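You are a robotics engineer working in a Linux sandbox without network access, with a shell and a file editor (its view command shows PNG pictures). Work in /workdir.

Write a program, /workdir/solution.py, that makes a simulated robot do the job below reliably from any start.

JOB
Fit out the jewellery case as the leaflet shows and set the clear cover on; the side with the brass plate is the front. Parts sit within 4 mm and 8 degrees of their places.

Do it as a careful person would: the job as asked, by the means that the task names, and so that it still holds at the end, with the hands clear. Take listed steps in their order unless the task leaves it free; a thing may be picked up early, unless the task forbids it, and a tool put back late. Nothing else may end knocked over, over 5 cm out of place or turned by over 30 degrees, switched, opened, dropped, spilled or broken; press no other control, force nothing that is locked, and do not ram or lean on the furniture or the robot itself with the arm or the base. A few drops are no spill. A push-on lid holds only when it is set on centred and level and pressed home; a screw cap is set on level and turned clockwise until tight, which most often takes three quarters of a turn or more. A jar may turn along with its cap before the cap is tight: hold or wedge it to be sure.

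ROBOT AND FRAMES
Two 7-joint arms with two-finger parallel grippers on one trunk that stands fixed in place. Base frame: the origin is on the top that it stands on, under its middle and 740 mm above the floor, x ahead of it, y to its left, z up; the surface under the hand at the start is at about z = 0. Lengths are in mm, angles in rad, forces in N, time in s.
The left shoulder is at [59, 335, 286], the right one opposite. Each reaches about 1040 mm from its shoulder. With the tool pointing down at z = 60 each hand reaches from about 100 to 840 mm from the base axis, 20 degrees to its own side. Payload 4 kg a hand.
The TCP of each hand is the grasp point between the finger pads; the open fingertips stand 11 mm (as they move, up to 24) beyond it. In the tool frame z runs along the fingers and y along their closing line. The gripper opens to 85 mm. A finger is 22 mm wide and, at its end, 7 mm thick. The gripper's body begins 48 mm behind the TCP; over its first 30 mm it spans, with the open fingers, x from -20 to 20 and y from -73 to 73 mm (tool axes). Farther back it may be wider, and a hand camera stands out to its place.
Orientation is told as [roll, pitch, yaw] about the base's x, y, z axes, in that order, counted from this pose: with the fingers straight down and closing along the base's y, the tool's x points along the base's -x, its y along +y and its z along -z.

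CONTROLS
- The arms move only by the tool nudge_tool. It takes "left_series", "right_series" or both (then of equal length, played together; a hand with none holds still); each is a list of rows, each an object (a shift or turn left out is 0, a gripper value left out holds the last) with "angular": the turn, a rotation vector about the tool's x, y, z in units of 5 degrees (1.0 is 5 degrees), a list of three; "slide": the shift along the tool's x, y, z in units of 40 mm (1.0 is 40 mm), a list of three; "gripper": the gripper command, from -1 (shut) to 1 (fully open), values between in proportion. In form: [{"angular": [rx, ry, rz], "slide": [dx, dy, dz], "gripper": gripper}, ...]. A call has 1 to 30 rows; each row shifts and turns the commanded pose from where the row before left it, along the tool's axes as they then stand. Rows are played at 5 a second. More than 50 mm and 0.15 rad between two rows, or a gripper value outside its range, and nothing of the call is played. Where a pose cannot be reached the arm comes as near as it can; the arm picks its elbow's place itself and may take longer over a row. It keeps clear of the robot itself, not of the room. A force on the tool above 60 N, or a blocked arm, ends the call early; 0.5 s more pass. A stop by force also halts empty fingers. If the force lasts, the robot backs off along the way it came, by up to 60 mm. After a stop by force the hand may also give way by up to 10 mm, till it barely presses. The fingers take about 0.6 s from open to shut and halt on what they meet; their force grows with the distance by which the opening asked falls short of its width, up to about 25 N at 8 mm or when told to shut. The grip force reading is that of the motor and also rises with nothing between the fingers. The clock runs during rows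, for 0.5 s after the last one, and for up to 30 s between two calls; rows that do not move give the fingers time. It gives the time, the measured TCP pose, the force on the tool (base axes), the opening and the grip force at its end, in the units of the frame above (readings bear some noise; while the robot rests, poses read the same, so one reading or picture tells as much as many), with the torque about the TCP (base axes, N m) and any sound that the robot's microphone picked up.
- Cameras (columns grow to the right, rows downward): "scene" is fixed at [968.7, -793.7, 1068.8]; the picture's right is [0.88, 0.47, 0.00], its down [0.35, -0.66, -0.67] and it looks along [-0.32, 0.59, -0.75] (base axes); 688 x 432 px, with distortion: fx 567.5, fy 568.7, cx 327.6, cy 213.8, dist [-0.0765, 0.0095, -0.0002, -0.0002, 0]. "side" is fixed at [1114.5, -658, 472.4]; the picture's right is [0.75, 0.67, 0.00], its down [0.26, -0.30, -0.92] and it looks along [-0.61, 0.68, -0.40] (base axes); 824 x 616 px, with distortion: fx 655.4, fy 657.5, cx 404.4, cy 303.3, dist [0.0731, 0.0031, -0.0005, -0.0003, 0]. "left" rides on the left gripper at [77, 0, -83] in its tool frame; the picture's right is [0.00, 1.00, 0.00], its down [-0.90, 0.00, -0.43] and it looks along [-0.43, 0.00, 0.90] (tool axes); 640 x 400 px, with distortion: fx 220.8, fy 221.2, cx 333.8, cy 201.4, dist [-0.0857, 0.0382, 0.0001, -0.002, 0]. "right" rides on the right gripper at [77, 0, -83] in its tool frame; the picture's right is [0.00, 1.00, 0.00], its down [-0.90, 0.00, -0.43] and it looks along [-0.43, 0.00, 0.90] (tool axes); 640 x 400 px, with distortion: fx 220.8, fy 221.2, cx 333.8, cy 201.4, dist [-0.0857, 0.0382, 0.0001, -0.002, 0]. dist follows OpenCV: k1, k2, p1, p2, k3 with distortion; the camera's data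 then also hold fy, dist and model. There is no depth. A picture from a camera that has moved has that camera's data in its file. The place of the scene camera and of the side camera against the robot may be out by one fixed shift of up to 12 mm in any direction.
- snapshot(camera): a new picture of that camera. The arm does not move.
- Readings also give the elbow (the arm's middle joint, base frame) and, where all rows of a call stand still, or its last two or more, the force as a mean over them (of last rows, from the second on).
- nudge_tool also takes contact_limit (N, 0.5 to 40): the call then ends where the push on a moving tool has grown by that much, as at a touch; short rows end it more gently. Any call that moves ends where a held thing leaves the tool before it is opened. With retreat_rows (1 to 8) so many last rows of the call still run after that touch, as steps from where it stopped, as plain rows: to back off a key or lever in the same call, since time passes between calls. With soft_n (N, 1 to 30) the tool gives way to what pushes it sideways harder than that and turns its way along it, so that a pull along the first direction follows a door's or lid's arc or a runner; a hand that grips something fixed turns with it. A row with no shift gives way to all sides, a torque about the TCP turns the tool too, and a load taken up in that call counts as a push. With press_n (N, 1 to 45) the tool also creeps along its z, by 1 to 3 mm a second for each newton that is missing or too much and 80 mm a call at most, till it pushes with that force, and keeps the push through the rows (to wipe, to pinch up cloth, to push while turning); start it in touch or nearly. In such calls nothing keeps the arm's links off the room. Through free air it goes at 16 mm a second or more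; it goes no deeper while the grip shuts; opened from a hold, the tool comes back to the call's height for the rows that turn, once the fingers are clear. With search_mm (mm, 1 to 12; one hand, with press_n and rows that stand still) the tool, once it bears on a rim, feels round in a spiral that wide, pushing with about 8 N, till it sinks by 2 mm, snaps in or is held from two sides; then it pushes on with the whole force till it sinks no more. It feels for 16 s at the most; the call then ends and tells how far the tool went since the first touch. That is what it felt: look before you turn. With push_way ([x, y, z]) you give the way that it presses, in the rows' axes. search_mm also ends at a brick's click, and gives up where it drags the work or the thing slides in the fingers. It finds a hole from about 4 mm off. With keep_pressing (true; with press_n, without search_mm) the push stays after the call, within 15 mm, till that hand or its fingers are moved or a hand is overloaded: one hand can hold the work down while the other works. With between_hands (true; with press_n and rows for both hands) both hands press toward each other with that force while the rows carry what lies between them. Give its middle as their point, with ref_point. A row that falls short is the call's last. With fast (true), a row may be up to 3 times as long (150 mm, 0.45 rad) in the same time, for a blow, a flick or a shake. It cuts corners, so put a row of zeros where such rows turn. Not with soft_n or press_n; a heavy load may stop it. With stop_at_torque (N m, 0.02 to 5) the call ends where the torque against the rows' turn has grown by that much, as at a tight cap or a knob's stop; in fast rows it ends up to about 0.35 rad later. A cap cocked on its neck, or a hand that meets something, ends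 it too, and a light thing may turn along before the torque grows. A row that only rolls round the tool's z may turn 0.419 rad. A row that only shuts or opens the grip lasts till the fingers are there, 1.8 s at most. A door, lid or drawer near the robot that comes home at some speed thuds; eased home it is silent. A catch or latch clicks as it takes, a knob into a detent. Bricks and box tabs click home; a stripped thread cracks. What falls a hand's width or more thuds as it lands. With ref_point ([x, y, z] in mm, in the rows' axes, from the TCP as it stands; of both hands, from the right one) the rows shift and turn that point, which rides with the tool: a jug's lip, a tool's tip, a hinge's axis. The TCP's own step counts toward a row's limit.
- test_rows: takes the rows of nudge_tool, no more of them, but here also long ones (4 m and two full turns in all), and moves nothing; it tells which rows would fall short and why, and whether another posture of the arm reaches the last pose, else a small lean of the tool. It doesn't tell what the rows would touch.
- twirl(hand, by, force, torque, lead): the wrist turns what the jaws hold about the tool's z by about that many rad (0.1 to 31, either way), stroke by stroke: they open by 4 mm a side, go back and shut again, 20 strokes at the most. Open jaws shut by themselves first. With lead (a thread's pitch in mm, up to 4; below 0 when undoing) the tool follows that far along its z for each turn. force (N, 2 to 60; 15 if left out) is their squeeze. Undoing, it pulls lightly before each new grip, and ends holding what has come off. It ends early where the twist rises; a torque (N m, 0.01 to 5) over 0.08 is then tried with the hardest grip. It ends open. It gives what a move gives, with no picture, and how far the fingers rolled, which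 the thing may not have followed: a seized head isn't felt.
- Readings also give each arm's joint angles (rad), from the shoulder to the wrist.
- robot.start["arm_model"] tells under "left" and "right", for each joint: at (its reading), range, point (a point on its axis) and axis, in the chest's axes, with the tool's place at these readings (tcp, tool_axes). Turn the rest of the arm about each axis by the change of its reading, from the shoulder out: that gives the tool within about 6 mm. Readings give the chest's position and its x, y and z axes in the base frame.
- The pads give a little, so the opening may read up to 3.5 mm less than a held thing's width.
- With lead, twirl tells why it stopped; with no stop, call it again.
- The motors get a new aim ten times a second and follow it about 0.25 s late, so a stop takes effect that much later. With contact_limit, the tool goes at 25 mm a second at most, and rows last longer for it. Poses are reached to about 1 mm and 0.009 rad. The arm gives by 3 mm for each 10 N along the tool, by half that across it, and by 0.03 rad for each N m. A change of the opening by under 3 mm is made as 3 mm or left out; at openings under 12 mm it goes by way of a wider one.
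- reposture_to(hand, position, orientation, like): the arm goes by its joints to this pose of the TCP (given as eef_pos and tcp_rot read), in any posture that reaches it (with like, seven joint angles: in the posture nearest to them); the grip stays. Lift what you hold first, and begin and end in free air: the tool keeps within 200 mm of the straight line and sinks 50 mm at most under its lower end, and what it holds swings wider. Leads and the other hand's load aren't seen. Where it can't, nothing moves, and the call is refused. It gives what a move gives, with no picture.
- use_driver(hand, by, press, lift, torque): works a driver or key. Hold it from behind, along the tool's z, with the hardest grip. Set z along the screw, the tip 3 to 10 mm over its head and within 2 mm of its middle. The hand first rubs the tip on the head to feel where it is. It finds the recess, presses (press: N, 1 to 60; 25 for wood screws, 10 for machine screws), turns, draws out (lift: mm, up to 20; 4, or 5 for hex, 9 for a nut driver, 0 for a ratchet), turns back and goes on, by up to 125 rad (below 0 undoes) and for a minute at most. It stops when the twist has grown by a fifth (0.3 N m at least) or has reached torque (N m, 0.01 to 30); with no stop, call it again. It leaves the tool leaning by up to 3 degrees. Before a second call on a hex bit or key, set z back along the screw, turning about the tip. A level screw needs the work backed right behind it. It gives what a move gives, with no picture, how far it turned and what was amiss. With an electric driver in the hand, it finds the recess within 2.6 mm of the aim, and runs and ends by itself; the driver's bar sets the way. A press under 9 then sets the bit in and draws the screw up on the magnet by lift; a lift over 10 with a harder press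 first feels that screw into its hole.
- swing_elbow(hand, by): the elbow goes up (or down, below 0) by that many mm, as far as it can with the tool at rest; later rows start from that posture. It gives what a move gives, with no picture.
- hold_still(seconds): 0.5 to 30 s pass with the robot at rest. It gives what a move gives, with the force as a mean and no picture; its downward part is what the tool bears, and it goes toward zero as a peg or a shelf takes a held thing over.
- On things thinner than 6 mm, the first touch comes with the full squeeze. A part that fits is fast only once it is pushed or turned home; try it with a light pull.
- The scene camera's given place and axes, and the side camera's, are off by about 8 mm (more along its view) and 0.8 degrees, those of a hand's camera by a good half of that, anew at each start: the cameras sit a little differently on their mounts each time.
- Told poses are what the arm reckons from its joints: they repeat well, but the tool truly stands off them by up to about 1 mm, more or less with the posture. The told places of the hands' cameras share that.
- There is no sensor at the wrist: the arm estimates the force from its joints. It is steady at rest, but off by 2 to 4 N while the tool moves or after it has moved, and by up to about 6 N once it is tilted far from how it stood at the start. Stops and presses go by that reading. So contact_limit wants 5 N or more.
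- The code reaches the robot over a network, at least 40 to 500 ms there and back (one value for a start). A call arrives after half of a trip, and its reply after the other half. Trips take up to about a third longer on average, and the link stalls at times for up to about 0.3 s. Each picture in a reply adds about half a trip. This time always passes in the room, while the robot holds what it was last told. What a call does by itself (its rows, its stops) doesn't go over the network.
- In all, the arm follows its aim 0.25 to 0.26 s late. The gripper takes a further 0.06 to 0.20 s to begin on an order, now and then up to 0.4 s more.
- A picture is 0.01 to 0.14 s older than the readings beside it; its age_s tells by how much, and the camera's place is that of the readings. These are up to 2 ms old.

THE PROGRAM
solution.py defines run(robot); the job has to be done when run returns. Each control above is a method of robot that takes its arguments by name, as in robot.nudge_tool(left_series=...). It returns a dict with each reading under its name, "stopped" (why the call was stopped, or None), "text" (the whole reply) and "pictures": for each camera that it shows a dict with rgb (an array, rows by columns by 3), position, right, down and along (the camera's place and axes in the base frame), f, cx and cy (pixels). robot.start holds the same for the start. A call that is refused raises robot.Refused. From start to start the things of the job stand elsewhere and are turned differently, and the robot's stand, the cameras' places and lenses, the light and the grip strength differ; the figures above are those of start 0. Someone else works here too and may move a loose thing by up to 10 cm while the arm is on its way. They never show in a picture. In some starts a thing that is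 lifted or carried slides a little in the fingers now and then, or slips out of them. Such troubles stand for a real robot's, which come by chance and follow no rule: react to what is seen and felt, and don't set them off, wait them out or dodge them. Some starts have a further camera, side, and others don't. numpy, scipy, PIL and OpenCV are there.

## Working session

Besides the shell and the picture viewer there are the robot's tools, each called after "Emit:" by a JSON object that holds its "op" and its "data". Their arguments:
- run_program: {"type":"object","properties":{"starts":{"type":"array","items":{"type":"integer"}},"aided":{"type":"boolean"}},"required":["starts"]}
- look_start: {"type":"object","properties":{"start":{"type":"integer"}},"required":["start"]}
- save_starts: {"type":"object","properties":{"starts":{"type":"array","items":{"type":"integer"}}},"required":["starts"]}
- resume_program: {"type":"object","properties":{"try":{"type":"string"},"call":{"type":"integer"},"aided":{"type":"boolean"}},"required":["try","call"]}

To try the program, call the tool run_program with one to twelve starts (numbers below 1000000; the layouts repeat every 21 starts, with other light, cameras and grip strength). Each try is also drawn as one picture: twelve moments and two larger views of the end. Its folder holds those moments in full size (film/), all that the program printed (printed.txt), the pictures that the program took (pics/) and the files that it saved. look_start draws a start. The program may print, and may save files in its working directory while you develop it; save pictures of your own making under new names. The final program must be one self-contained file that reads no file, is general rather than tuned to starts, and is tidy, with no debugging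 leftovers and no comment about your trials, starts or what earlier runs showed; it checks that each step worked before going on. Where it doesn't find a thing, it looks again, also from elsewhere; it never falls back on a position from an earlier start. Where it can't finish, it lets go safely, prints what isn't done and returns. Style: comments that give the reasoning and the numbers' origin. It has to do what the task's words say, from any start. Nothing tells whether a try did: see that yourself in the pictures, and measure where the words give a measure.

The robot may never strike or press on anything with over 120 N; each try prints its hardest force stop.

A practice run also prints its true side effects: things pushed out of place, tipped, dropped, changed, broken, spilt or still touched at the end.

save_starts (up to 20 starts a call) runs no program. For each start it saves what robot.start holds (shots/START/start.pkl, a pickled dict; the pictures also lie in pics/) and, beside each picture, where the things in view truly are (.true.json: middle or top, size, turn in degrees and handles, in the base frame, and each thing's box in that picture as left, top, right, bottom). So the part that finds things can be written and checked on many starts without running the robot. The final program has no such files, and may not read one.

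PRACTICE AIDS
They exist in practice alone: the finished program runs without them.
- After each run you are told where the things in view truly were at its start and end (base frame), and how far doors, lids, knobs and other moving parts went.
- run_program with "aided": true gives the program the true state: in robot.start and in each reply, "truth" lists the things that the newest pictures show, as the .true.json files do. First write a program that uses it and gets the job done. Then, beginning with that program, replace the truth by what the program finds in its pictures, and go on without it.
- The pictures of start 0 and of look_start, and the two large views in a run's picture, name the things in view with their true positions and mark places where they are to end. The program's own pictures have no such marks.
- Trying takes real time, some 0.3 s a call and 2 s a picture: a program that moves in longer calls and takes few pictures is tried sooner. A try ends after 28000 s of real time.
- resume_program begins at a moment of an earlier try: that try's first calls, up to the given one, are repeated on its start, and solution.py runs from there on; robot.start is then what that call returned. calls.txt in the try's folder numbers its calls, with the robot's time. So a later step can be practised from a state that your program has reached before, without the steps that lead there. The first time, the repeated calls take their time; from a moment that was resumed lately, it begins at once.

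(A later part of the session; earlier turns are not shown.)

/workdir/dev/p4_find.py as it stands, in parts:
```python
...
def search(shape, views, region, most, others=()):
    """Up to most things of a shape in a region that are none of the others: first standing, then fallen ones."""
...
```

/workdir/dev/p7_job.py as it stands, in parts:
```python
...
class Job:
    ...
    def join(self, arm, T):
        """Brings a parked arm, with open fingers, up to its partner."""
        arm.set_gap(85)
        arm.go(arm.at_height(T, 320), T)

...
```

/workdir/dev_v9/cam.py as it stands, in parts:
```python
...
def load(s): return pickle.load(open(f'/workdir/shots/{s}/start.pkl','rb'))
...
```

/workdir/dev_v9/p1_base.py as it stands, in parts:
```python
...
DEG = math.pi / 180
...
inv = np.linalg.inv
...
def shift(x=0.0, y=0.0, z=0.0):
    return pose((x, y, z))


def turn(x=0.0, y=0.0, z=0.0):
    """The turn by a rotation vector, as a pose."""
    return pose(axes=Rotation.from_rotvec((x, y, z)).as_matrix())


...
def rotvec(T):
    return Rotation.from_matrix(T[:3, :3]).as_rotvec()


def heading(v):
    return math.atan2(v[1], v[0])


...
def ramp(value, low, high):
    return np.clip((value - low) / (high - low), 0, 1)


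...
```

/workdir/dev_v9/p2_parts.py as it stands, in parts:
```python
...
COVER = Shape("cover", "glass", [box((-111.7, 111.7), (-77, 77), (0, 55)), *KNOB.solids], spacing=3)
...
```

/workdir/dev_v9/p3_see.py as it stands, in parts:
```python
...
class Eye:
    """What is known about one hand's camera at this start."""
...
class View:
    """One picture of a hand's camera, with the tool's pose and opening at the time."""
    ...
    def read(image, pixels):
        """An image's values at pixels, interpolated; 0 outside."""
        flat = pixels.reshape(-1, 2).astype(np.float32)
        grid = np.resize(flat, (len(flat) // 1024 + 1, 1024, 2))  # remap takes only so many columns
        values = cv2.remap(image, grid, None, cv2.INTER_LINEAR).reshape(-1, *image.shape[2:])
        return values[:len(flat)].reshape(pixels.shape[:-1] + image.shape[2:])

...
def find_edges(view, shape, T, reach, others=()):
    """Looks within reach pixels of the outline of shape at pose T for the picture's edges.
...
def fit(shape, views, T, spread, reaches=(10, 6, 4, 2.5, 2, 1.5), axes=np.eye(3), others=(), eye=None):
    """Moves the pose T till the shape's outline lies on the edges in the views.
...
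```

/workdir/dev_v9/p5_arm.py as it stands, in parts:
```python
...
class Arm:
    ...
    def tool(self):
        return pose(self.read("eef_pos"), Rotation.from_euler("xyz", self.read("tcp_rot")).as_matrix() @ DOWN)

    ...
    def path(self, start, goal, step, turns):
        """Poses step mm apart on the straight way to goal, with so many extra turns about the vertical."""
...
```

View /workdir/v/ends031.jpg

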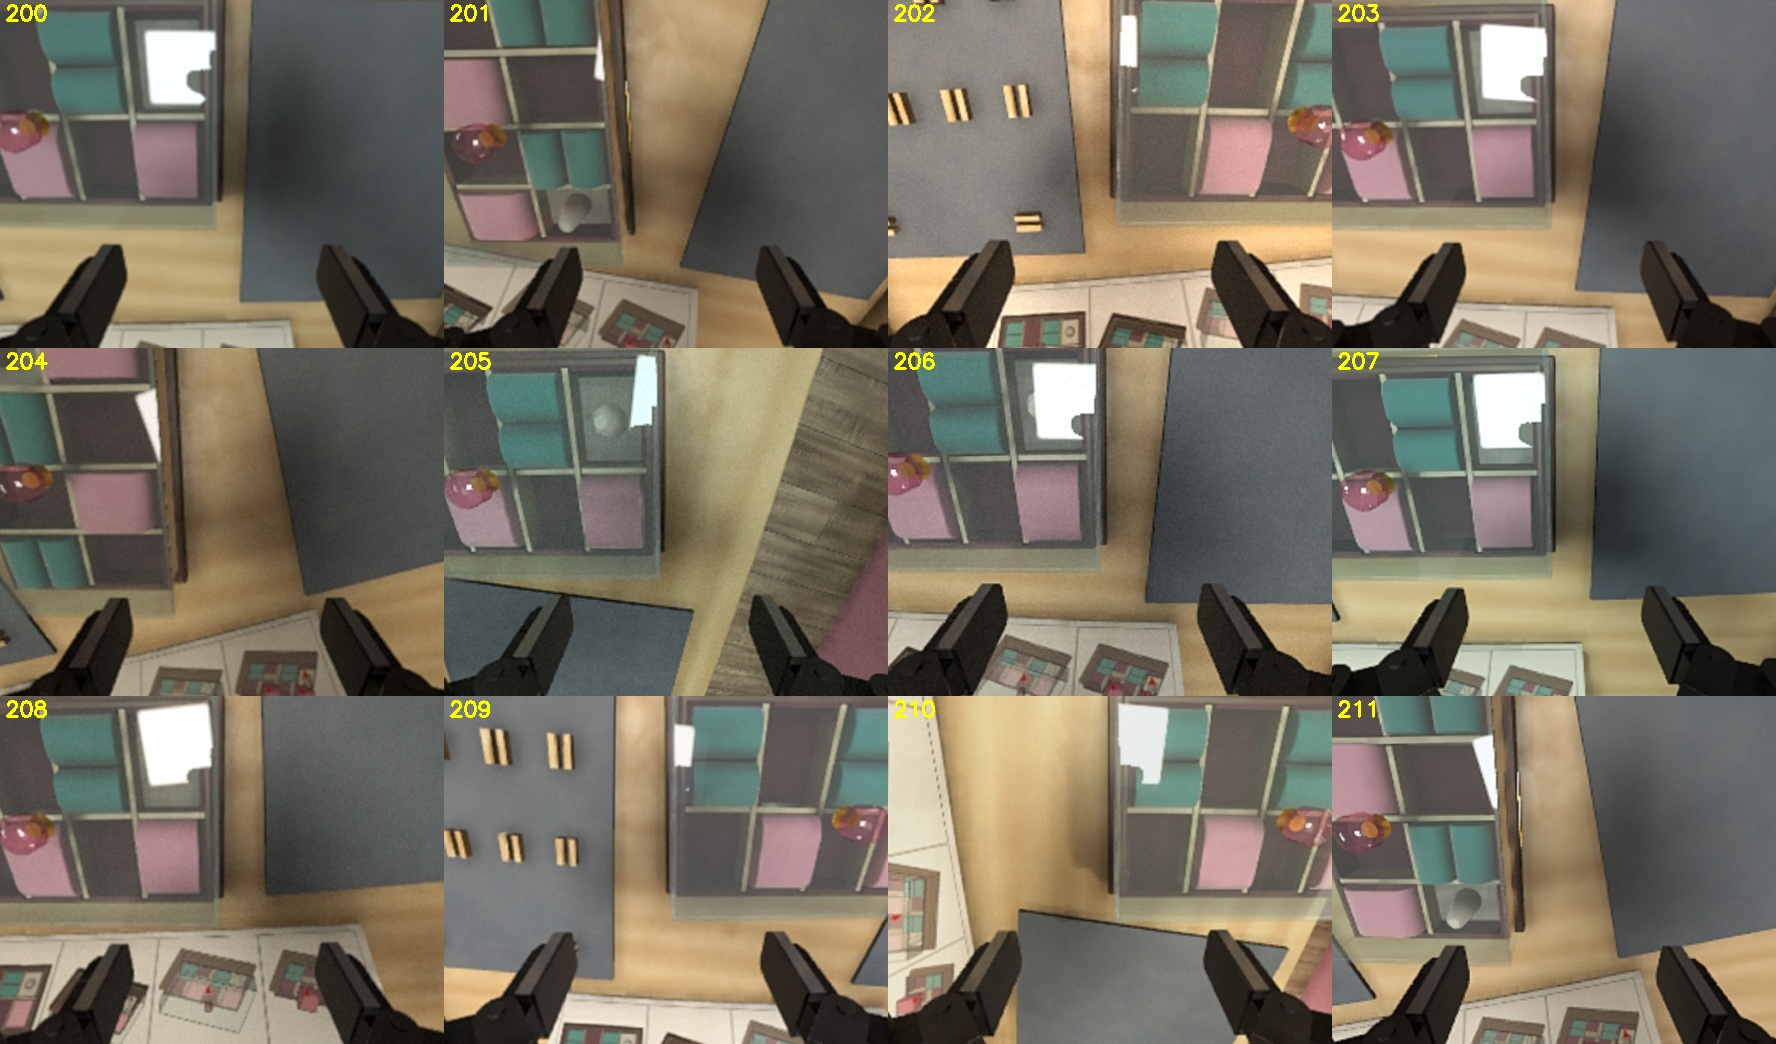

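```bash
cd /workdir; python3 - <<'P'
import glob,cv2,numpy as np,json
def pics(s): return sorted(glob.glob(f'runs/031_start{s}/pics/*.png'),key=lambda p:int(p.split('/')[-1].split('_')[0]))
T=[]
for s in range(200,212):
    f=pics(s)[-3]
    im=cv2.imread(f)[10:330,130:540];im=cv2.resize(im,(444,348),interpolation=cv2.INTER_CUBIC);cv2.putText(im,str(s),(5,20),0,0.7,(0,255,255),2);T.append(im)
cv2.imwrite('v/ends031b.jpg',np.vstack([np.hstack(T[i:i+4]) for i in range(0,12,4)]))
for s in (202,207):
    print(s,[(p.split('/')[-1][:-4],np.round(json.load(open(p[:-4]+'.json'))['position']).astype(int).tolist()) for p in pics(s)[-42:]])
P
```

```text
202 [('533_right', [462, 159, 196]), ('539_left', [514, 426, 182]), ('543_left', [668, 598, 182]), ('546_left', [625, 482, 182]), ('552_left', [626, 482, 129]), ('557_left', [583, 118, 203]), ('559_left', [584, 118, 189]), ('567_left', [583, 119, 188]), ('570_left', [532, 6, 189]), ('573_left', [543, 235, 189]), ('576_left', [705, 461, 182]), ('579_left', [664, 687, 183]), ('583_left', [729, 581, 182]), ('588_left', [728, 582, 127]), ('592_left', [584, 212, 200]), ('594_left', [584, 212, 187]), ('602_left', [585, 214, 188]), ('605_left', [536, 101, 188]), ('608_left', [545, 331, 188]), ('612_left', [514, 30, 227]), ('616_left', [514, -199, 228]), ('619_left', [559, -85, 228]), ('624_left', [558, -85, 176]), ('629_left', [618, 186, 251]), ('631_left', [619, 187, 237]), ('665_right', [508, 20, 393]), ('668_right', [667, 21, 393]), ('672_right', [667, -249, 392]), ('675_right', [508, -249, 393]), ('681_left', [506, 239, 395]), ('684_left', [666, 240, 395]), ('687_left', [665, 510, 394]), ('690_left', [506, 510, 395]), ('694_left', [524, 26, 227]), ('697_left', [503, -204, 227]), ('700_left', [558, -93, 227]), ('706_left', [556, -93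, 177]), ('711_left', [617, 187, 251]), ('713_left', [618, 187, 238]), ('722_left', [618, 187, 234]), ('725_left', [567, 74, 234]), ('728_left', [579, 305, 234])]
207 [('498_left', [455, 226, 182]), ('505_left', [463, 216, 113]), ('509_left', [532, -28, 187]), ('511_left', [533, -26, 173]), ('519_left', [518, -28, 188]), ('522_left', [470, -142, 188]), ('525_left', [475, 88, 188]), ('532_right', [442, -444, 224]), ('535_right', [441, -216, 225]), ('538_right', [486, -331, 224]), ('543_right', [486, -331, 175]), ('548_right', [551, -53, 248]), ('550_right', [551, -54, 236]), ('583_right', [508, 19, 392]), ('586_right', [667, 19, 393]), ('589_right', [668, -250, 392]), ('592_right', [507, -250, 392]), ('597_left', [506, 240, 394]), ('600_left', [666, 240, 395]), ('602_left', [666, 511, 395]), ('605_left', [507, 510, 395]), ('611_right', [452, -442, 225]), ('614_right', [433, -213, 226]), ('617_right', [487, -322, 226]), ('622_right', [486, -326, 175]), ('630_right', [508, -100, 393]), ('633_right', [668, -101, 392]), ('636_right', [668, -371, 392]), ('639_right', [508, -371, 392]), ('646_left', [507, 121, 395]), ('649_left', [666, 120, 394]), ('652_left', [666, 390, 394]), ('655_left', [506, 390, 394]), ('660_right', [450, -441, 225]), ('663_right', [432, -213, 225]), ('666_right', [486, -324, 225]), ('672_right', [486, -325, 175]), ('677_right', [553, -53, 246]), ('679_right', [553, -54, 236]), ('687_right', [554, -54, 232]), ('690_right', [510, 62, 232]), ('693_right', [507, -167, 232])]
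```

View /workdir/v/ends031b.jpg

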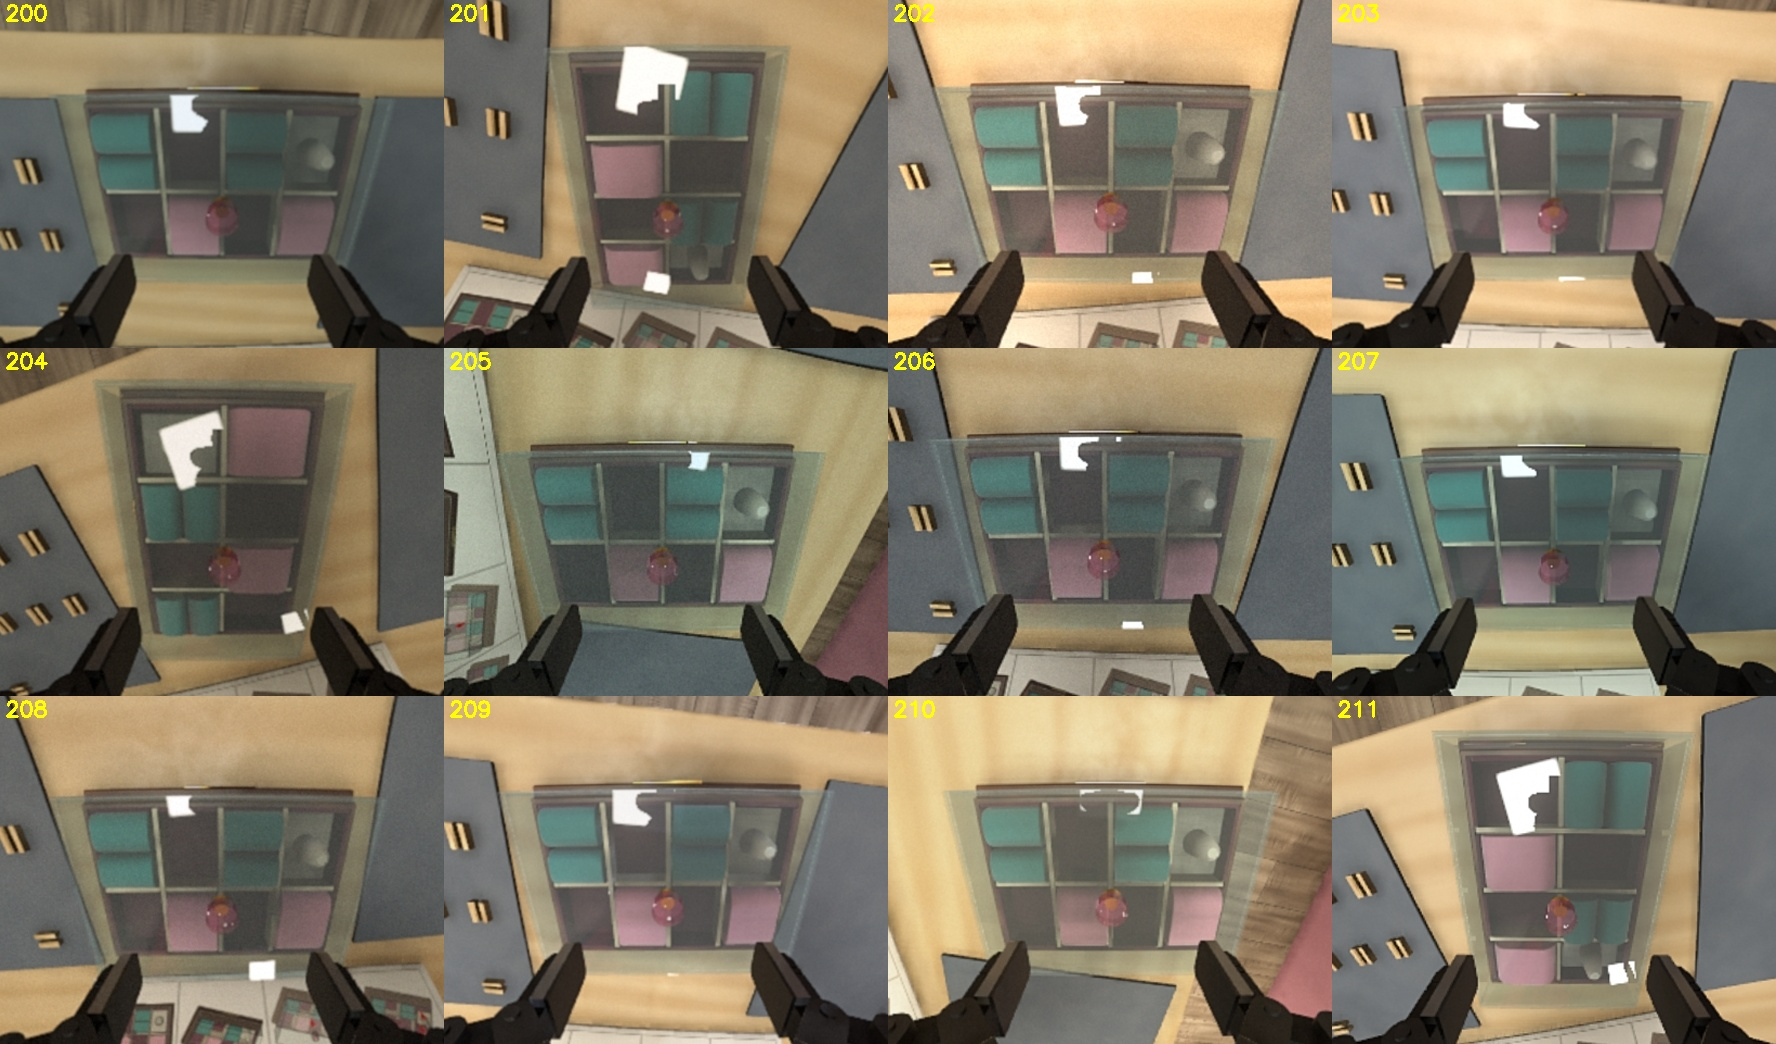

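```bash
cd /workdir; python3 - <<'P'
import cv2,numpy as np
L=[(202,'624_left'),(202,'629_left'),(202,'631_left'),(202,'713_left'),(207,'543_right'),(207,'548_right'),(207,'550_right'),(207,'679_right')]
T=[]
for s,n in L:
    im=cv2.imread(f'runs/031_start{s}/pics/{n}.png')[20:380,90:570].copy();cv2.putText(im,f'{s} {n}',(5,20),0,0.7,(0,255,255),2);T.append(im)
cv2.imwrite('v/cov031.jpg',np.vstack([np.hstack(T[i:i+4]) for i in range(0,8,4)]))
P
```

```text
(no output)
```

View /workdir/v/cov031.jpg

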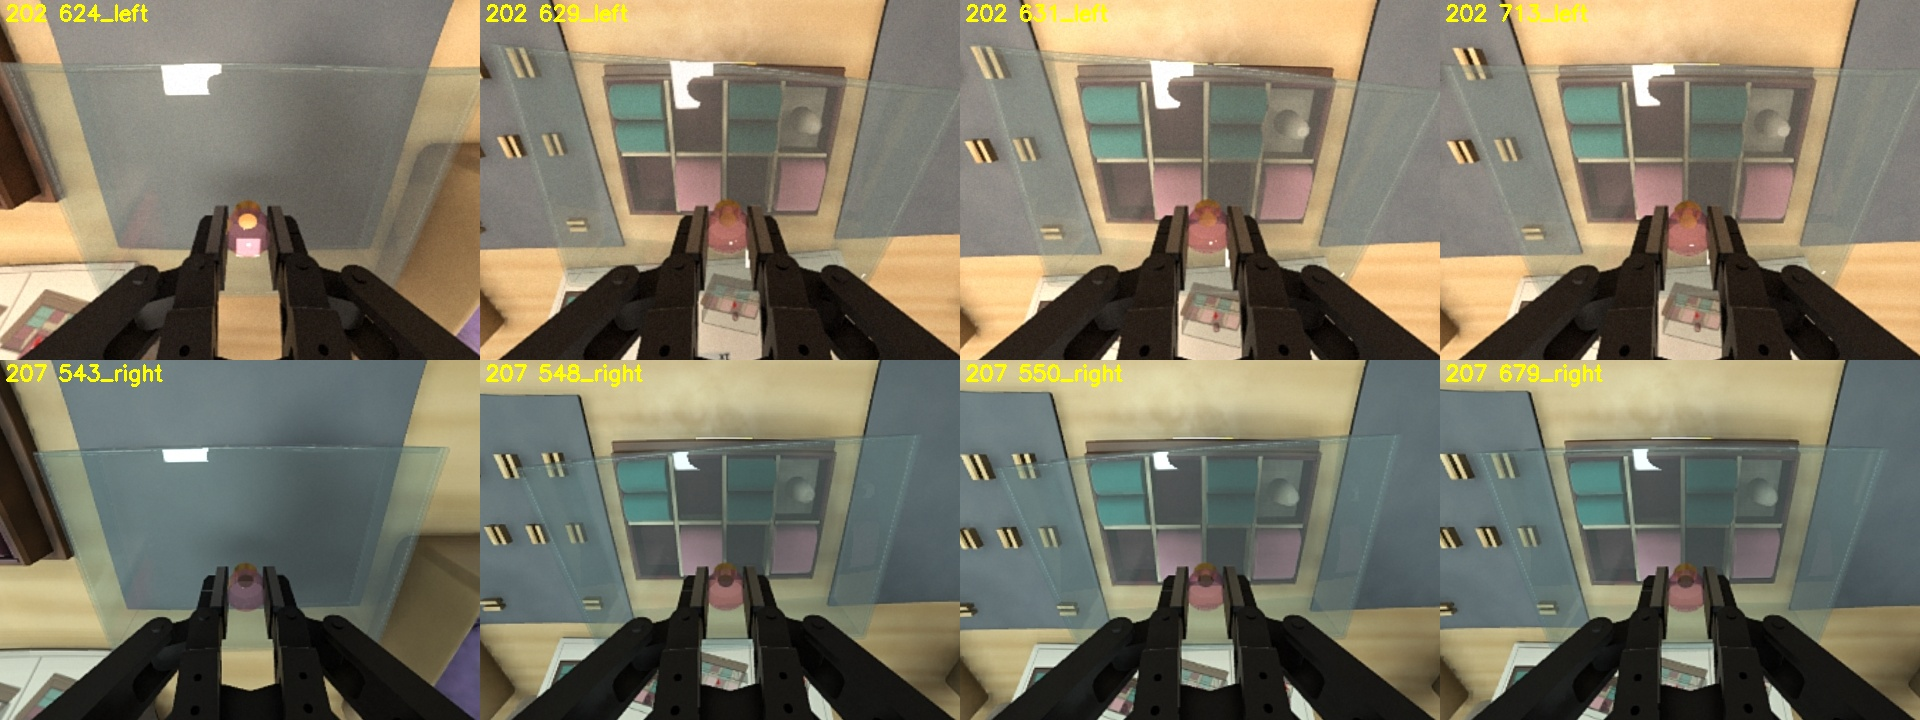

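```bash
cd /workdir; cat dev/dv.py; sed -n 1,200p dev/devhooks.py; tail -22 runs/029_start109/log.txt | cut -c1-200; grep -n "==== 11" -A16 runs/029_start109/log.txt | head -30 | cut -c1-200
```

```text
# dev helpers: load collected data as Views, draw overlays
import pickle,glob,os,sys,time
exec(''.join(open(f).read() for f in sorted(glob.glob('/workdir/dev/p[0-9]_*.py'))))
from mont import mont
np.set_printoptions(suppress=True,linewidth=200,precision=2)
RUNS=sorted(os.path.dirname(f).split('/')[-1] for f in glob.glob('/workdir/runs/009*/data.pkl'))
def tpose(t,dz=0): return shift(*t['centre'])@shift(z=dz)@turn(z=t['yaw']*DEG)
def loadrun(r,cal=True):
    d=pickle.load(open(f'/workdir/runs/{r}/data.pkl','rb'));eyes={'left':Eye(),'right':Eye()};V=[]
    for p in d['pics']:
        v=View(p,eyes[p['hand']],p['tool'],p['gap']);v.tag=p['tag'];v.hand=p['hand'];V.append(v)
    for p in d['pics']:
        if cal and 'fix' in p and abs(p['fix']-np.eye(4)).max()>0: eyes[p['hand']].fix=p['fix'];eyes[p['hand']].doubt=1.5
    f=f'/workdir/runs/{r}/cal.pkl'
    if cal and os.path.exists(f):
        c=pickle.load(open(f,'rb'))
        for h in eyes: eyes[h].fix=c[h];eyes[h].doubt=1.5
    return V,eyes,d['truth']
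def draw(v,items,z=2,crop=None,gam=.8,mask=False,reach=2):
    im=(255*(v.rgb/255)**gam)[:,:,::-1].astype(np.uint8)
    if mask:
        g=np.stack(np.meshgrid(np.arange(640.),np.arange(400.)),-1);im[~v.free(g),1]+=50
    x0=y0=0
    if crop:
        sh,T=items[0];q=v.project(apply(T,(sh.low+sh.high)/2));x0=int(np.clip(q[0]-crop[0]/2,0,640-crop[0]));y0=int(np.clip(q[1]-crop[1]/2,0,400-crop[1]));im=im[y0:y0+crop[1],x0:x0+crop[0]]
    im=cv2.resize(im,None,fx=z,fy=z,interpolation=cv2.INTER_CUBIC)
    for sh,T in items:
        P,n,off,st=find_edges(v,sh,T,reach);q=v.project(apply(T,sh.points[P]))
        for a,o,s in zip(q,off,st):
            a=((a-[x0,y0]+.5)*z).astype(int);cv2.circle(im,tuple(a.tolist()),1 if z>2 else 0,(0,255,0) if s>5 and abs(o)<1 else (0,0,255),-1)
    return im

def note(*a): pass
def show(*a): pass
def P(x,y,z,a,b,c): return pose((x,y,z),Rotation.from_euler('xyz',(a,b,c),degrees=True).as_matrix())
def F(a): return '<%.1f %.1f %.1f|%.1f %.1f %.1f>'%(*a[:3,3],*Rotation.from_matrix(a[:3,:3]).as_euler('xyz',degrees=True))
def true(*a): return ''
_SH={s.name:s for s,_ in STEPS}
def fakejob(run,call):
    st=pickle.load(open(f'/workdir/runs/{run}/ck.pkl','rb'))[call]
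    class R: start=dict(st['start'],**{f'{s}_{k}':[400,0,300] for s in ('left','right') for k in ('eef_pos','tcp_rot')})
    job=Job(R);job.case=Thing(CASE,st['case']);job.back=st['back'];job.baskets=[Thing(BASKET,T) for T in st.get('baskets',[])];job.loose=[Thing(_SH[n],T) for n,T in st['loose']];job.seated=[(_SH[n],T) for n,T in st['seated']]
    job.boards=[Thing(s,T) for s,T in zip((RACK,PLATE),st.get('boards',[]))]
    return job


# ---- dev hooks
import time, pickle, os, traceback
_log=[None];_n=[0];_t0=time.time();_calls=[0];_pics=[]
def _fmt(a):
    if isinstance(a,np.ndarray) and a.shape==(4,4): return '<%.1f %.1f %.1f|%.1f %.1f %.1f>'%(*a[:3,3],*Rotation.from_matrix(a[:3,:3]).as_euler('xyz',degrees=True))
    if isinstance(a,np.ndarray): return str(a.round(1))
    if isinstance(a,(float,np.floating)): return '%.2f'%a
    if isinstance(a,(list,tuple)): return '['+' '.join(map(_fmt,a))+']'
    return str(a)
def note(*a):
    if _log[0] is None: _log[0]=open('log.txt','w')
    _log[0].write('%d %ds '%(_calls[0],time.time()-_t0)+' '.join(map(_fmt,a))+'\n');_log[0].flush()
def show(views,items,others=()):
    for v in views:
        z=2;im=cv2.resize((255*(v.rgb/255)**.8)[:,:,::-1].astype(np.uint8),None,fx=z,fy=z,interpolation=cv2.INTER_CUBIC)
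        for sh,T in items:
            P,n,off,st=find_edges(v,sh,T,2,[o for o in others if o.shape is not sh or norm(o.T-T)>3]);q=v.project(apply(T,sh.points[P]))
            for a,o,s in zip(q,off,st): cv2.circle(im,tuple(((a+.5)*z).astype(int).tolist()),1,(0,255,0) if s>5 and abs(o)<1 else (0,0,255),-1)
        _n[0]+=1;cv2.imwrite('s%03d.jpg'%_n[0],im);note('    pic s%03d view %d'%(_n[0],getattr(v,'number',-1)))
_look=Arm.look
def _look2(self):
    v=_look(self);v.number=len(_pics)
    _pics.append(dict(rgb=v.rgb.astype(np.uint8),position=v.told[:3,3],right=v.told[:3,0],down=v.told[:3,1],along=v.told[:3,2],f=v.focal[0],fy=v.focal[1],cx=v.centre[0],cy=v.centre[1],dist=v.dist,tool=v.tool,gap=v.gap,hand=self.side,tag='',fix=self.eye.fix.copy(),truth=_truth[0]));return v
Arm.look=_look2
_run=run;_truth=[None];_state=None
_NAMES={'cover':'case cover','case':'jewellery case'}
def true(th):
    tt=[t for t in (_truth[0] or []) if t['name']==_NAMES.get(th.shape.name,th.shape.name)]
    if not tt: return ''
    m=th.middle;t=min(tt,key=lambda t:norm(m-t['centre']))
    return 'ERR(%.0f %.0f %.0f|%.0f tilt %.0f/%s)'%(*(m-t['centre']),(heading(th.T[:,0])/DEG-t['yaw']+90)%180-90,lean(th.T)/DEG,t.get('tilt'))
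_SH={s.name:s for s,_ in STEPS};_ck={}
def checkpoint(job):
    note('====',len(job.seated),STEPS[len(job.seated)][0].name if len(job.seated)<len(STEPS) else '')
    _ck[_calls[0]]=dict(boards=[b.T for b in job.boards],baskets=[b.T for b in job.baskets],case=job.case.T,back=job.back,loose=[(t.shape.name,t.T) for t in job.loose],seated=[(s.name,T) for s,T in job.seated],
        arms=[(a.eye.fix,a.eye.table,a.asked) for a in job.arms],start=_start[0])
    pickle.dump(_ck,open('ck.pkl','wb'))
def restore(job):
    if not _state: return False
    job.case=Thing(CASE,_state['case']);job.back=_state['back'];job.baskets=[Thing(BASKET,T) for T in _state.get('baskets',[])];job.loose=[Thing(_SH[n],T) for n,T in _state['loose']];job.seated=[(_SH[n],T) for n,T in _state['seated']]
    job.boards=[Thing(s,T) for s,T in zip((RACK,PLATE),_state.get('boards',[]))]
    for a,(f,t,k) in zip(job.arms,_state['arms']): a.eye.fix,a.eye.table,a.asked,a.eye.doubt=f,t,k,1.5
    return True
_start=[None]
def run(robot):
    _start[0]=_state['start'] if _state else {k:v for k,v in robot.start.items() if k in('arm_model','chest position')}
    if _state: _calls[0]=_state['call']
    class Rec:
        start={**_start[0],**robot.start};Refused=robot.Refused
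        def __getattr__(s,name):
            def f(**k):
                _calls[0]+=1;r=getattr(robot,name)(**k)
                if 'truth' in r and name=='snapshot': _truth[0]=r['truth']
                return r
            return f
    try: _run(Rec())
    except Exception as e:
        note(traceback.format_exc());print('CRASH',repr(e))
    finally:
        note('end');pickle.dump(dict(pics=_pics,truth=robot.start.get('truth')),open('data.pkl','wb'))
824 2003s   turned <380.6 -282.8 5.9|0.1 0.0 96.6> 0.94 ERR(-0 0 -0|1 tilt 0/0)
824 2003s     pic s135 view 194
824 2003s     pic s136 view 195
824 2003s     pic s137 view 196
824 2003s   plan 10.17 
828 2012s gripped cover 22.10 42.2 <380.2 -283.8 91.6|180.0 0.0 6.7> [ 0.7 -0.3 -0.3]
829 2014s   in hand 0.71 moved <0.4 0.2 -0.0|0.0 -0.0 -0.2> ERR(-1 2 -0|0 tilt 0/0)
829 2014s     pic s138 view 197
834 2025s   case 0.80 <0.3 -0.0 0.6|0.0 -0.0 0.0> ERR(-1 1 0|0 tilt 0/0)
834 2025s     pic s139 view 198
834 2025s   miss <0.7 0.5 11.1|-0.1 -0.2 -0.0> ERR(-0 1 0|0 tilt 0/0)
836 2029s   case 0.77 <0.0 0.1 -0.1|0.0 0.0 -0.0> ERR(-1 1 0|0 tilt 0/0)
836 2029s     pic s140 view 199
836 2029s   miss <0.0 -0.0 0.2|-0.1 -0.2 -0.0> ERR(-1 1 0|0 tilt 0/0)
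838 2041s STOP stopped in row 2 (right hand): the force on the tool changed by as much as was asked <473.4 -5.7 97.6|180.0 -0.1 3.6> 22.10 [-2.1 -2.2 -0.2] [ 343.1 -233.   580.9]
838 2041s   inserted, short by -0.39 0.00 [0 0] [-2.1 -2.2 -0.2] 22.10
851 2062s   case 0.71 <-0.0 -0.0 -0.4|0.0 -0.1 0.0> ERR(-1 1 -0|0 tilt 0/0)
851 2062s   check 0.86 <-1.5 0.2 -0.9|-0.0 -0.0 0.1> ERR(-1 0 -1|0 tilt 0/0)
851 2062s     pic s141 view 200
851 2062s     pic s142 view 201
851 2062s     pic s143 view 202
854 2071s end
545:735 1772s ==== 11 cover
546-735 1772s   plan 10.18 
547-746 1800s inspect cover <381.3 -284.6 5.8|0.1 0.0 90.1> 0.94 was <382.1 -283.7 5.2|0.1 0.1 90.0> ERR(-1 0 -0|0 tilt 0/0)
548-746 1801s   turned <381.4 -284.6 5.7|0.1 -0.0 90.1> 0.95 ERR(-1 0 -0|0 tilt 0/0)
549-746 1801s     pic s128 view 179
550-746 1801s     pic s129 view 180
551-746 1801s     pic s130 view 181
552-746 1801s   plan 10.18 
553-750 1810s gripped cover 22.10 41.5 <381.5 -284.1 92.6|180.0 0.1 0.1> [-1.9  0.4  0.6]
554-751 1812s   in hand 0.77 moved <0.4 -0.5 -0.0|0.0 -0.0 -0.0> ERR(-0 1 -0|0 tilt 0/0)
555-751 1812s     pic s131 view 182
556-756 1825s   case 0.82 <-0.0 -0.2 0.4|-0.0 0.1 -0.1> ERR(-1 1 0|0 tilt 0/0)
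557-756 1825s     pic s132 view 183
558-756 1825s   miss <-0.5 0.2 11.8|-0.1 0.2 -0.0> ERR(-1 1 1|-6 tilt 0/0)
559-758 1831s   case 0.74 <0.1 0.2 0.1|-0.0 0.0 0.0> ERR(-0 1 0|0 tilt 0/0)
560-758 1831s     pic s133 view 184
561-758 1831s   miss <0.6 -0.8 -1.0|-0.1 0.2 -0.0> ERR(-1 1 1|-6 tilt 0/0)
--
598:813 1977s ==== 11 cover
599-813 1977s   plan 10.17 
600-824 2002s inspect cover <380.6 -282.8 5.9|0.1 0.0 96.6> 0.94 was <381.0 -282.7 5.2|0.1 0.0 96.4> ERR(-0 0 -0|1 tilt 0/0)
601-824 2003s   turned <380.6 -282.8 5.9|0.1 0.0 96.6> 0.94 ERR(-0 0 -0|1 tilt 0/0)
602-824 2003s     pic s135 view 194
603-824 2003s     pic s136 view 195
604-824 2003s     pic s137 view 196
605-824 2003s   plan 10.17 
606-828 2012s gripped cover 22.10 42.2 <380.2 -283.8 91.6|180.0 0.0 6.7> [ 0.7 -0.3 -0.3]
607-829 2014s   in hand 0.71 moved <0.4 0.2 -0.0|0.0 -0.0 -0.2> ERR(-1 2 -0|0 tilt 0/0)
608-829 2014s     pic s138 view 197
609-834 2025s   case 0.80 <0.3 -0.0 0.6|0.0 -0.0 0.0> ERR(-1 1 0|0 tilt 0/0)
```

```bash
cd /workdir; cat > dev/t90.py <<'P'
import glob,re
for f in sorted(glob.glob('/workdir/runs/02[5-9]*/log.txt')+glob.glob('/workdir/runs/030*/log.txt')):
    cur='';L=open(f).read().splitlines()
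    for i,l in enumerate(L):
        if '====' in l: cur=l.split('====')[1]
        m=re.search(r'miss <(\S+) (\S+) (\S+)\|.*ERR\((\S+) (\S+) (\S+)\|(\S+) tilt (\d+)/(\d+)',l)
        if m and abs(float(m[3]))<3:
            e=[float(x) for x in m.groups()[3:]]
            if max(map(abs,e[:3]))>2.5 or abs(e[3])>2.5 or abs(e[4]-e[5])>3:
                nxt=[x for x in L[i+1:i+40] if 'inserted' in x or 'TROUBLE' in x or '====' in x or ' check ' in x]
                n=0
                for x in nxt:
                    if 'inserted' in x: n+=1
                    else: break
                print(f.split('/')[-2],cur,e,'tries',n,x.split('s ',1)[1][:60])
P
python3 dev/t90.py
```

```text
025_start63  5 ring roll [-1.0, 3.0, -0.0, -2.0, 0.0, 2.0] tries 3   check 0.77 0.91 <0.5 0.9 0.0|-0.0 -0.0 1.1> ERR(0 1 -0|0 t
026_start16  9 watch pillow [0.0, 1.0, 3.0, 0.0, 0.0, 0.0] tries 1   check 0.84 0.80 <-1.1 0.2 -0.0|-0.0 0.0 -0.1> ERR(0 1 -0|-
026_start5  8 ring cone [1.0, 0.0, 4.0, -1.0, 0.0, 0.0] tries 1   check 0.74 0.70 <0.0 -0.1 0.0|-0.0 0.0 1.4> ERR(1 -0 -1|1 
026_start8  0 long divider [2.0, 0.0, 6.0, -0.0, 0.0, 5.0] tries 1 TROUBLE the long divider did not go in 
026_start9  7 ring roll [0.0, 3.0, 0.0, 0.0, 0.0, 0.0] tries 1   check 0.84 0.95 <-0.1 -1.1 0.0|-0.0 0.0 -0.1> ERR(0 1 -0|0
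027_start31  6 ring roll [3.0, -1.0, -0.0, 1.0, 0.0, 1.0] tries 1   check 0.78 0.95 <0.4 0.2 -0.0|-0.0 -0.0 -0.4> ERR(1 -2 -0|
027_start35  4 ring roll [-1.0, 1.0, 3.0, 0.0, 0.0, 0.0] tries 1   check 0.82 0.88 <0.7 0.9 -0.0|-0.0 -0.0 0.1> ERR(-2 0 0|-0
027_start35  8 ring cone [-2.0, -1.0, 2.0, -2.0, 0.0, 4.0] tries 1   check 0.80 0.74 <1.5 -0.7 0.0|-0.0 -0.0 0.3> ERR(-1 1 -0|0
027_start35  11 cover [0.0, 1.0, 0.0, 3.0, 0.0, 0.0] tries 9 TROUBLE the cover did not go in 
028_start37  8 ring cone [0.0, -2.0, 3.0, 0.0, 0.0, 0.0] tries 1   check 0.77 0.76 <0.3 0.2 0.0|-0.0 -0.0 0.2> ERR(1 -1 -0|1 
028_start38  8 ring cone [1.0, 1.0, 3.0, -1.0, 0.0, 0.0] tries 1   check 0.74 0.71 <-0.1 0.3 0.0|0.0 0.0 1.5> ERR(1 1 -1|0 ti
028_start38  9 watch pillow [0.0, 0.0, 6.0, -0.0, 0.0, 1.0] tries 1   check 0.94 0.84 <-0.5 -0.0 -0.0|0.0 -0.0 -0.7> ERR(-0 -0 -
029_start108  0 long divider [-0.0, 0.0, 3.0, 0.0, 0.0, 3.0] tries 1   check 0.94 0.95 <0.6 -0.3 -0.0|-0.0 0.0 -0.1> ERR(-0 -0 0|
029_start109  11 cover [-1.0, 1.0, 1.0, -6.0, 0.0, 0.0] tries 9 TROUBLE the cover did not go in 
029_start110  7 ring roll [1.0, 1.0, 1.0, 0.0, 0.0, 5.0] tries 1   check 0.80 0.92 <-0.4 0.6 -0.0|0.0 0.0 0.2> ERR(-2 0 -0|1 
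030_start114  10 watch pillow [-0.0, -1.0, 4.0, -0.0, 0.0, 1.0] tries 1   check 0.89 0.89 <-0.4 -0.6 -0.0|0.0 -0.0 -0.8> ERR(-1 -1 -
030_start124  8 ring cone [1.0, -0.0, 4.0, -0.0, 0.0, 0.0] tries 1   check 0.78 0.82 <0.3 0.0 0.0|-0.0 -0.0 0.5> ERR(1 -0 0|0 t
030_start124  9 watch pillow [-0.0, 0.0, 6.0, -0.0, 0.0, 0.0] tries 1   check 0.84 0.79 <0.5 -0.0 -0.0|-0.0 -0.0 -0.1> ERR(-0 -0 -
```

```bash
cd /workdir/dev; cat > t91.py <<'P'
from dv import *
import re
def score(view,T): return ramp(find_edges(view,COVER,T,2.5)[3],2,8).sum()
for f in sorted(glob.glob('/workdir/runs/02[7-9]*/log.txt')+glob.glob('/workdir/runs/030*/log.txt')):
    r=f.split('/')[-2];L=open(f).read().splitlines();cur='';jobs=[];inhand=None
    for i,l in enumerate(L):
        if '====' in l: cur=l
        if 'cover' in cur and ' in hand ' in l: inhand=int(L[i+1].split()[-1])
        if 'cover' in cur and ' miss ' in l: jobs.append((inhand,int(L[i-1].split()[-1])))
    if not jobs or not os.path.exists(f'/workdir/runs/{r}/data.pkl'): continue
    d=pickle.load(open(f'/workdir/runs/{r}/data.pkl','rb'))
    def V(k):
        p=d['pics'][k];e=Eye();e.table=np.zeros(3);e.fix=p['fix'];e.doubt=1.5
        t=[t for t in p['truth'] or [] if t['name']=='case cover']
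        return View(p,e,p['tool'],p['gap']),(t[0] if t else None)
    out=[]
    for a,b in jobs:
        va,ta=V(a);vb,tb=V(b)
        if not ta or not tb: continue
        T0=shift(*ta['centre'][:2],6)@turn(z=ta['yaw']*DEG)
        T0,_=fit(COVER,[va],T0,(0.0005,0.0005,0.03,1,2,0.02),(2,1.5,1.5),va.tool[:3,:3])
        T=vb.tool@inv(va.tool)@T0
        yaws=np.arange(-12,12.1,0.5);s=np.array([score(vb,T@turn(z=y*DEG)) for y in yaws]);y=yaws[s.argmax()]
        T2,sup=fit(COVER,[vb],T@turn(z=y*DEG),(0.0005,0.0005,0.03,.02,.02,0.02),(2,1.5,1.5))
        tr=(tb['yaw']-heading(T[:,0])/DEG+90)%180-90
        out.append('%.1f/%.1f(%.1f) %.2f'%(y,rotvec(inv(T)@T2)[2]/DEG,tr,s[abs(yaws-y)>2.4].max()/s.max()))
    print(r,' | '.join(out))
P
python3 t91.py
```

```text
027_start25 -2.5/-2.8(0.6) 0.87 | -1.5/-1.4(0.6) 0.93
027_start31 -1.0/-1.3(-1.6) 0.86 | -2.0/-2.1(-1.1) 0.80
027_start35 -0.5/0.0(-0.4) 0.89 | 0.0/0.0(-0.4) 0.92 | 0.0/-0.0(-0.6) 0.92 | 0.0/-0.1(-0.1) 0.91
027_start36 0.5/0.4(0.7) 0.80 | 0.5/0.4(0.7) 0.80
028_start29 0.5/0.3(0.7) 0.84 | 0.0/0.1(0.8) 0.91
028_start32 -0.5/-0.6(0.1) 0.92 | -1.0/-1.4(0.1) 0.93
028_start34 -0.5/-0.4(0.2) 0.79 | -0.5/-0.3(0.2) 0.84
028_start37 0.5/0.2(0.0) 0.90 | -1.0/-0.8(-0.1) 0.91
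028_start39 1.0/0.9(-0.2) 0.87 | 0.5/0.3(0.8) 0.85
028_start63 0.0/-0.2(-0.4) 0.92 | 0.0/-0.2(-0.4) 0.92
028_start64 3.0/3.0(0.5) 0.87 | 3.5/3.5(0.5) 0.90
029_start105 0.0/-0.2(-0.0) 0.92 | 0.0/-0.3(-0.0) 0.89
029_start106 1.0/1.2(0.4) 0.91 | 0.5/0.5(0.4) 0.85
029_start107 0.0/-0.3(-0.8) 0.96 | 0.0/-0.2(-0.8) 0.92
029_start108 -0.5/-0.3(0.1) 0.87 | -0.5/-0.1(0.1) 0.89
029_start109 6.0/5.8(5.8) 0.83 | 6.0/5.9(5.8) 0.92 | 0.5/0.1(-0.3) 0.84 | 0.5/0.1(-0.2) 0.83
029_start110 -6.0/-6.0(0.4) 0.96 | -6.0/-6.0(0.4) 0.94
029_start111 0.0/-0.0(-0.2) 0.91 | 0.5/0.1(-0.1) 0.88
029_start112 0.5/0.2(0.3) 0.78 | 0.0/0.3(0.2) 0.82
029_start113 0.0/-0.1(-0.1) 0.82 | 0.0/-0.1(-0.5) 0.83
029_start115 0.0/-0.5(-0.1) 0.74 | 0.5/0.7(-0.2) 0.79
030_start114 -1.5/-1.4(-1.0) 0.86 | -1.5/-1.2(-0.9) 0.86
030_start116 -0.5/-0.5(-0.2) 0.89 | -0.5/-0.6(0.3) 0.88
030_start117 0.0/0.0(0.4) 0.78 | -0.5/-0.1(0.5) 0.76
030_start118 -9.5/-9.2(0.3) 0.96 | -9.5/-9.7(0.3) 0.96
030_start119 0.0/0.2(0.2) 0.85 | 0.5/0.1(0.2) 0.87
030_start120 0.0/0.2(-0.1) 0.80 | -0.5/-0.8(0.3) 0.79
030_start121 0.0/0.2(-0.2) 0.99 | 10.0/10.1(-0.2) 1.00
030_start122 0.5/0.1(0.5) 0.87 | 0.0/0.1(0.5) 0.89
030_start123 -2.0/-1.8(-1.5) 0.85 | -2.0/-2.0(-1.7) 0.89 | -0.5/-0.2(-0.6) 0.87 | -0.5/-0.2(0.3) 0.90
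030_start124 0.5/0.7(-0.0) 0.83 | 0.5/0.7(-0.1) 0.81
030_start125 0.0/-0.1(-0.5) 0.92 | 0.0/-0.0(0.0) 0.92
```

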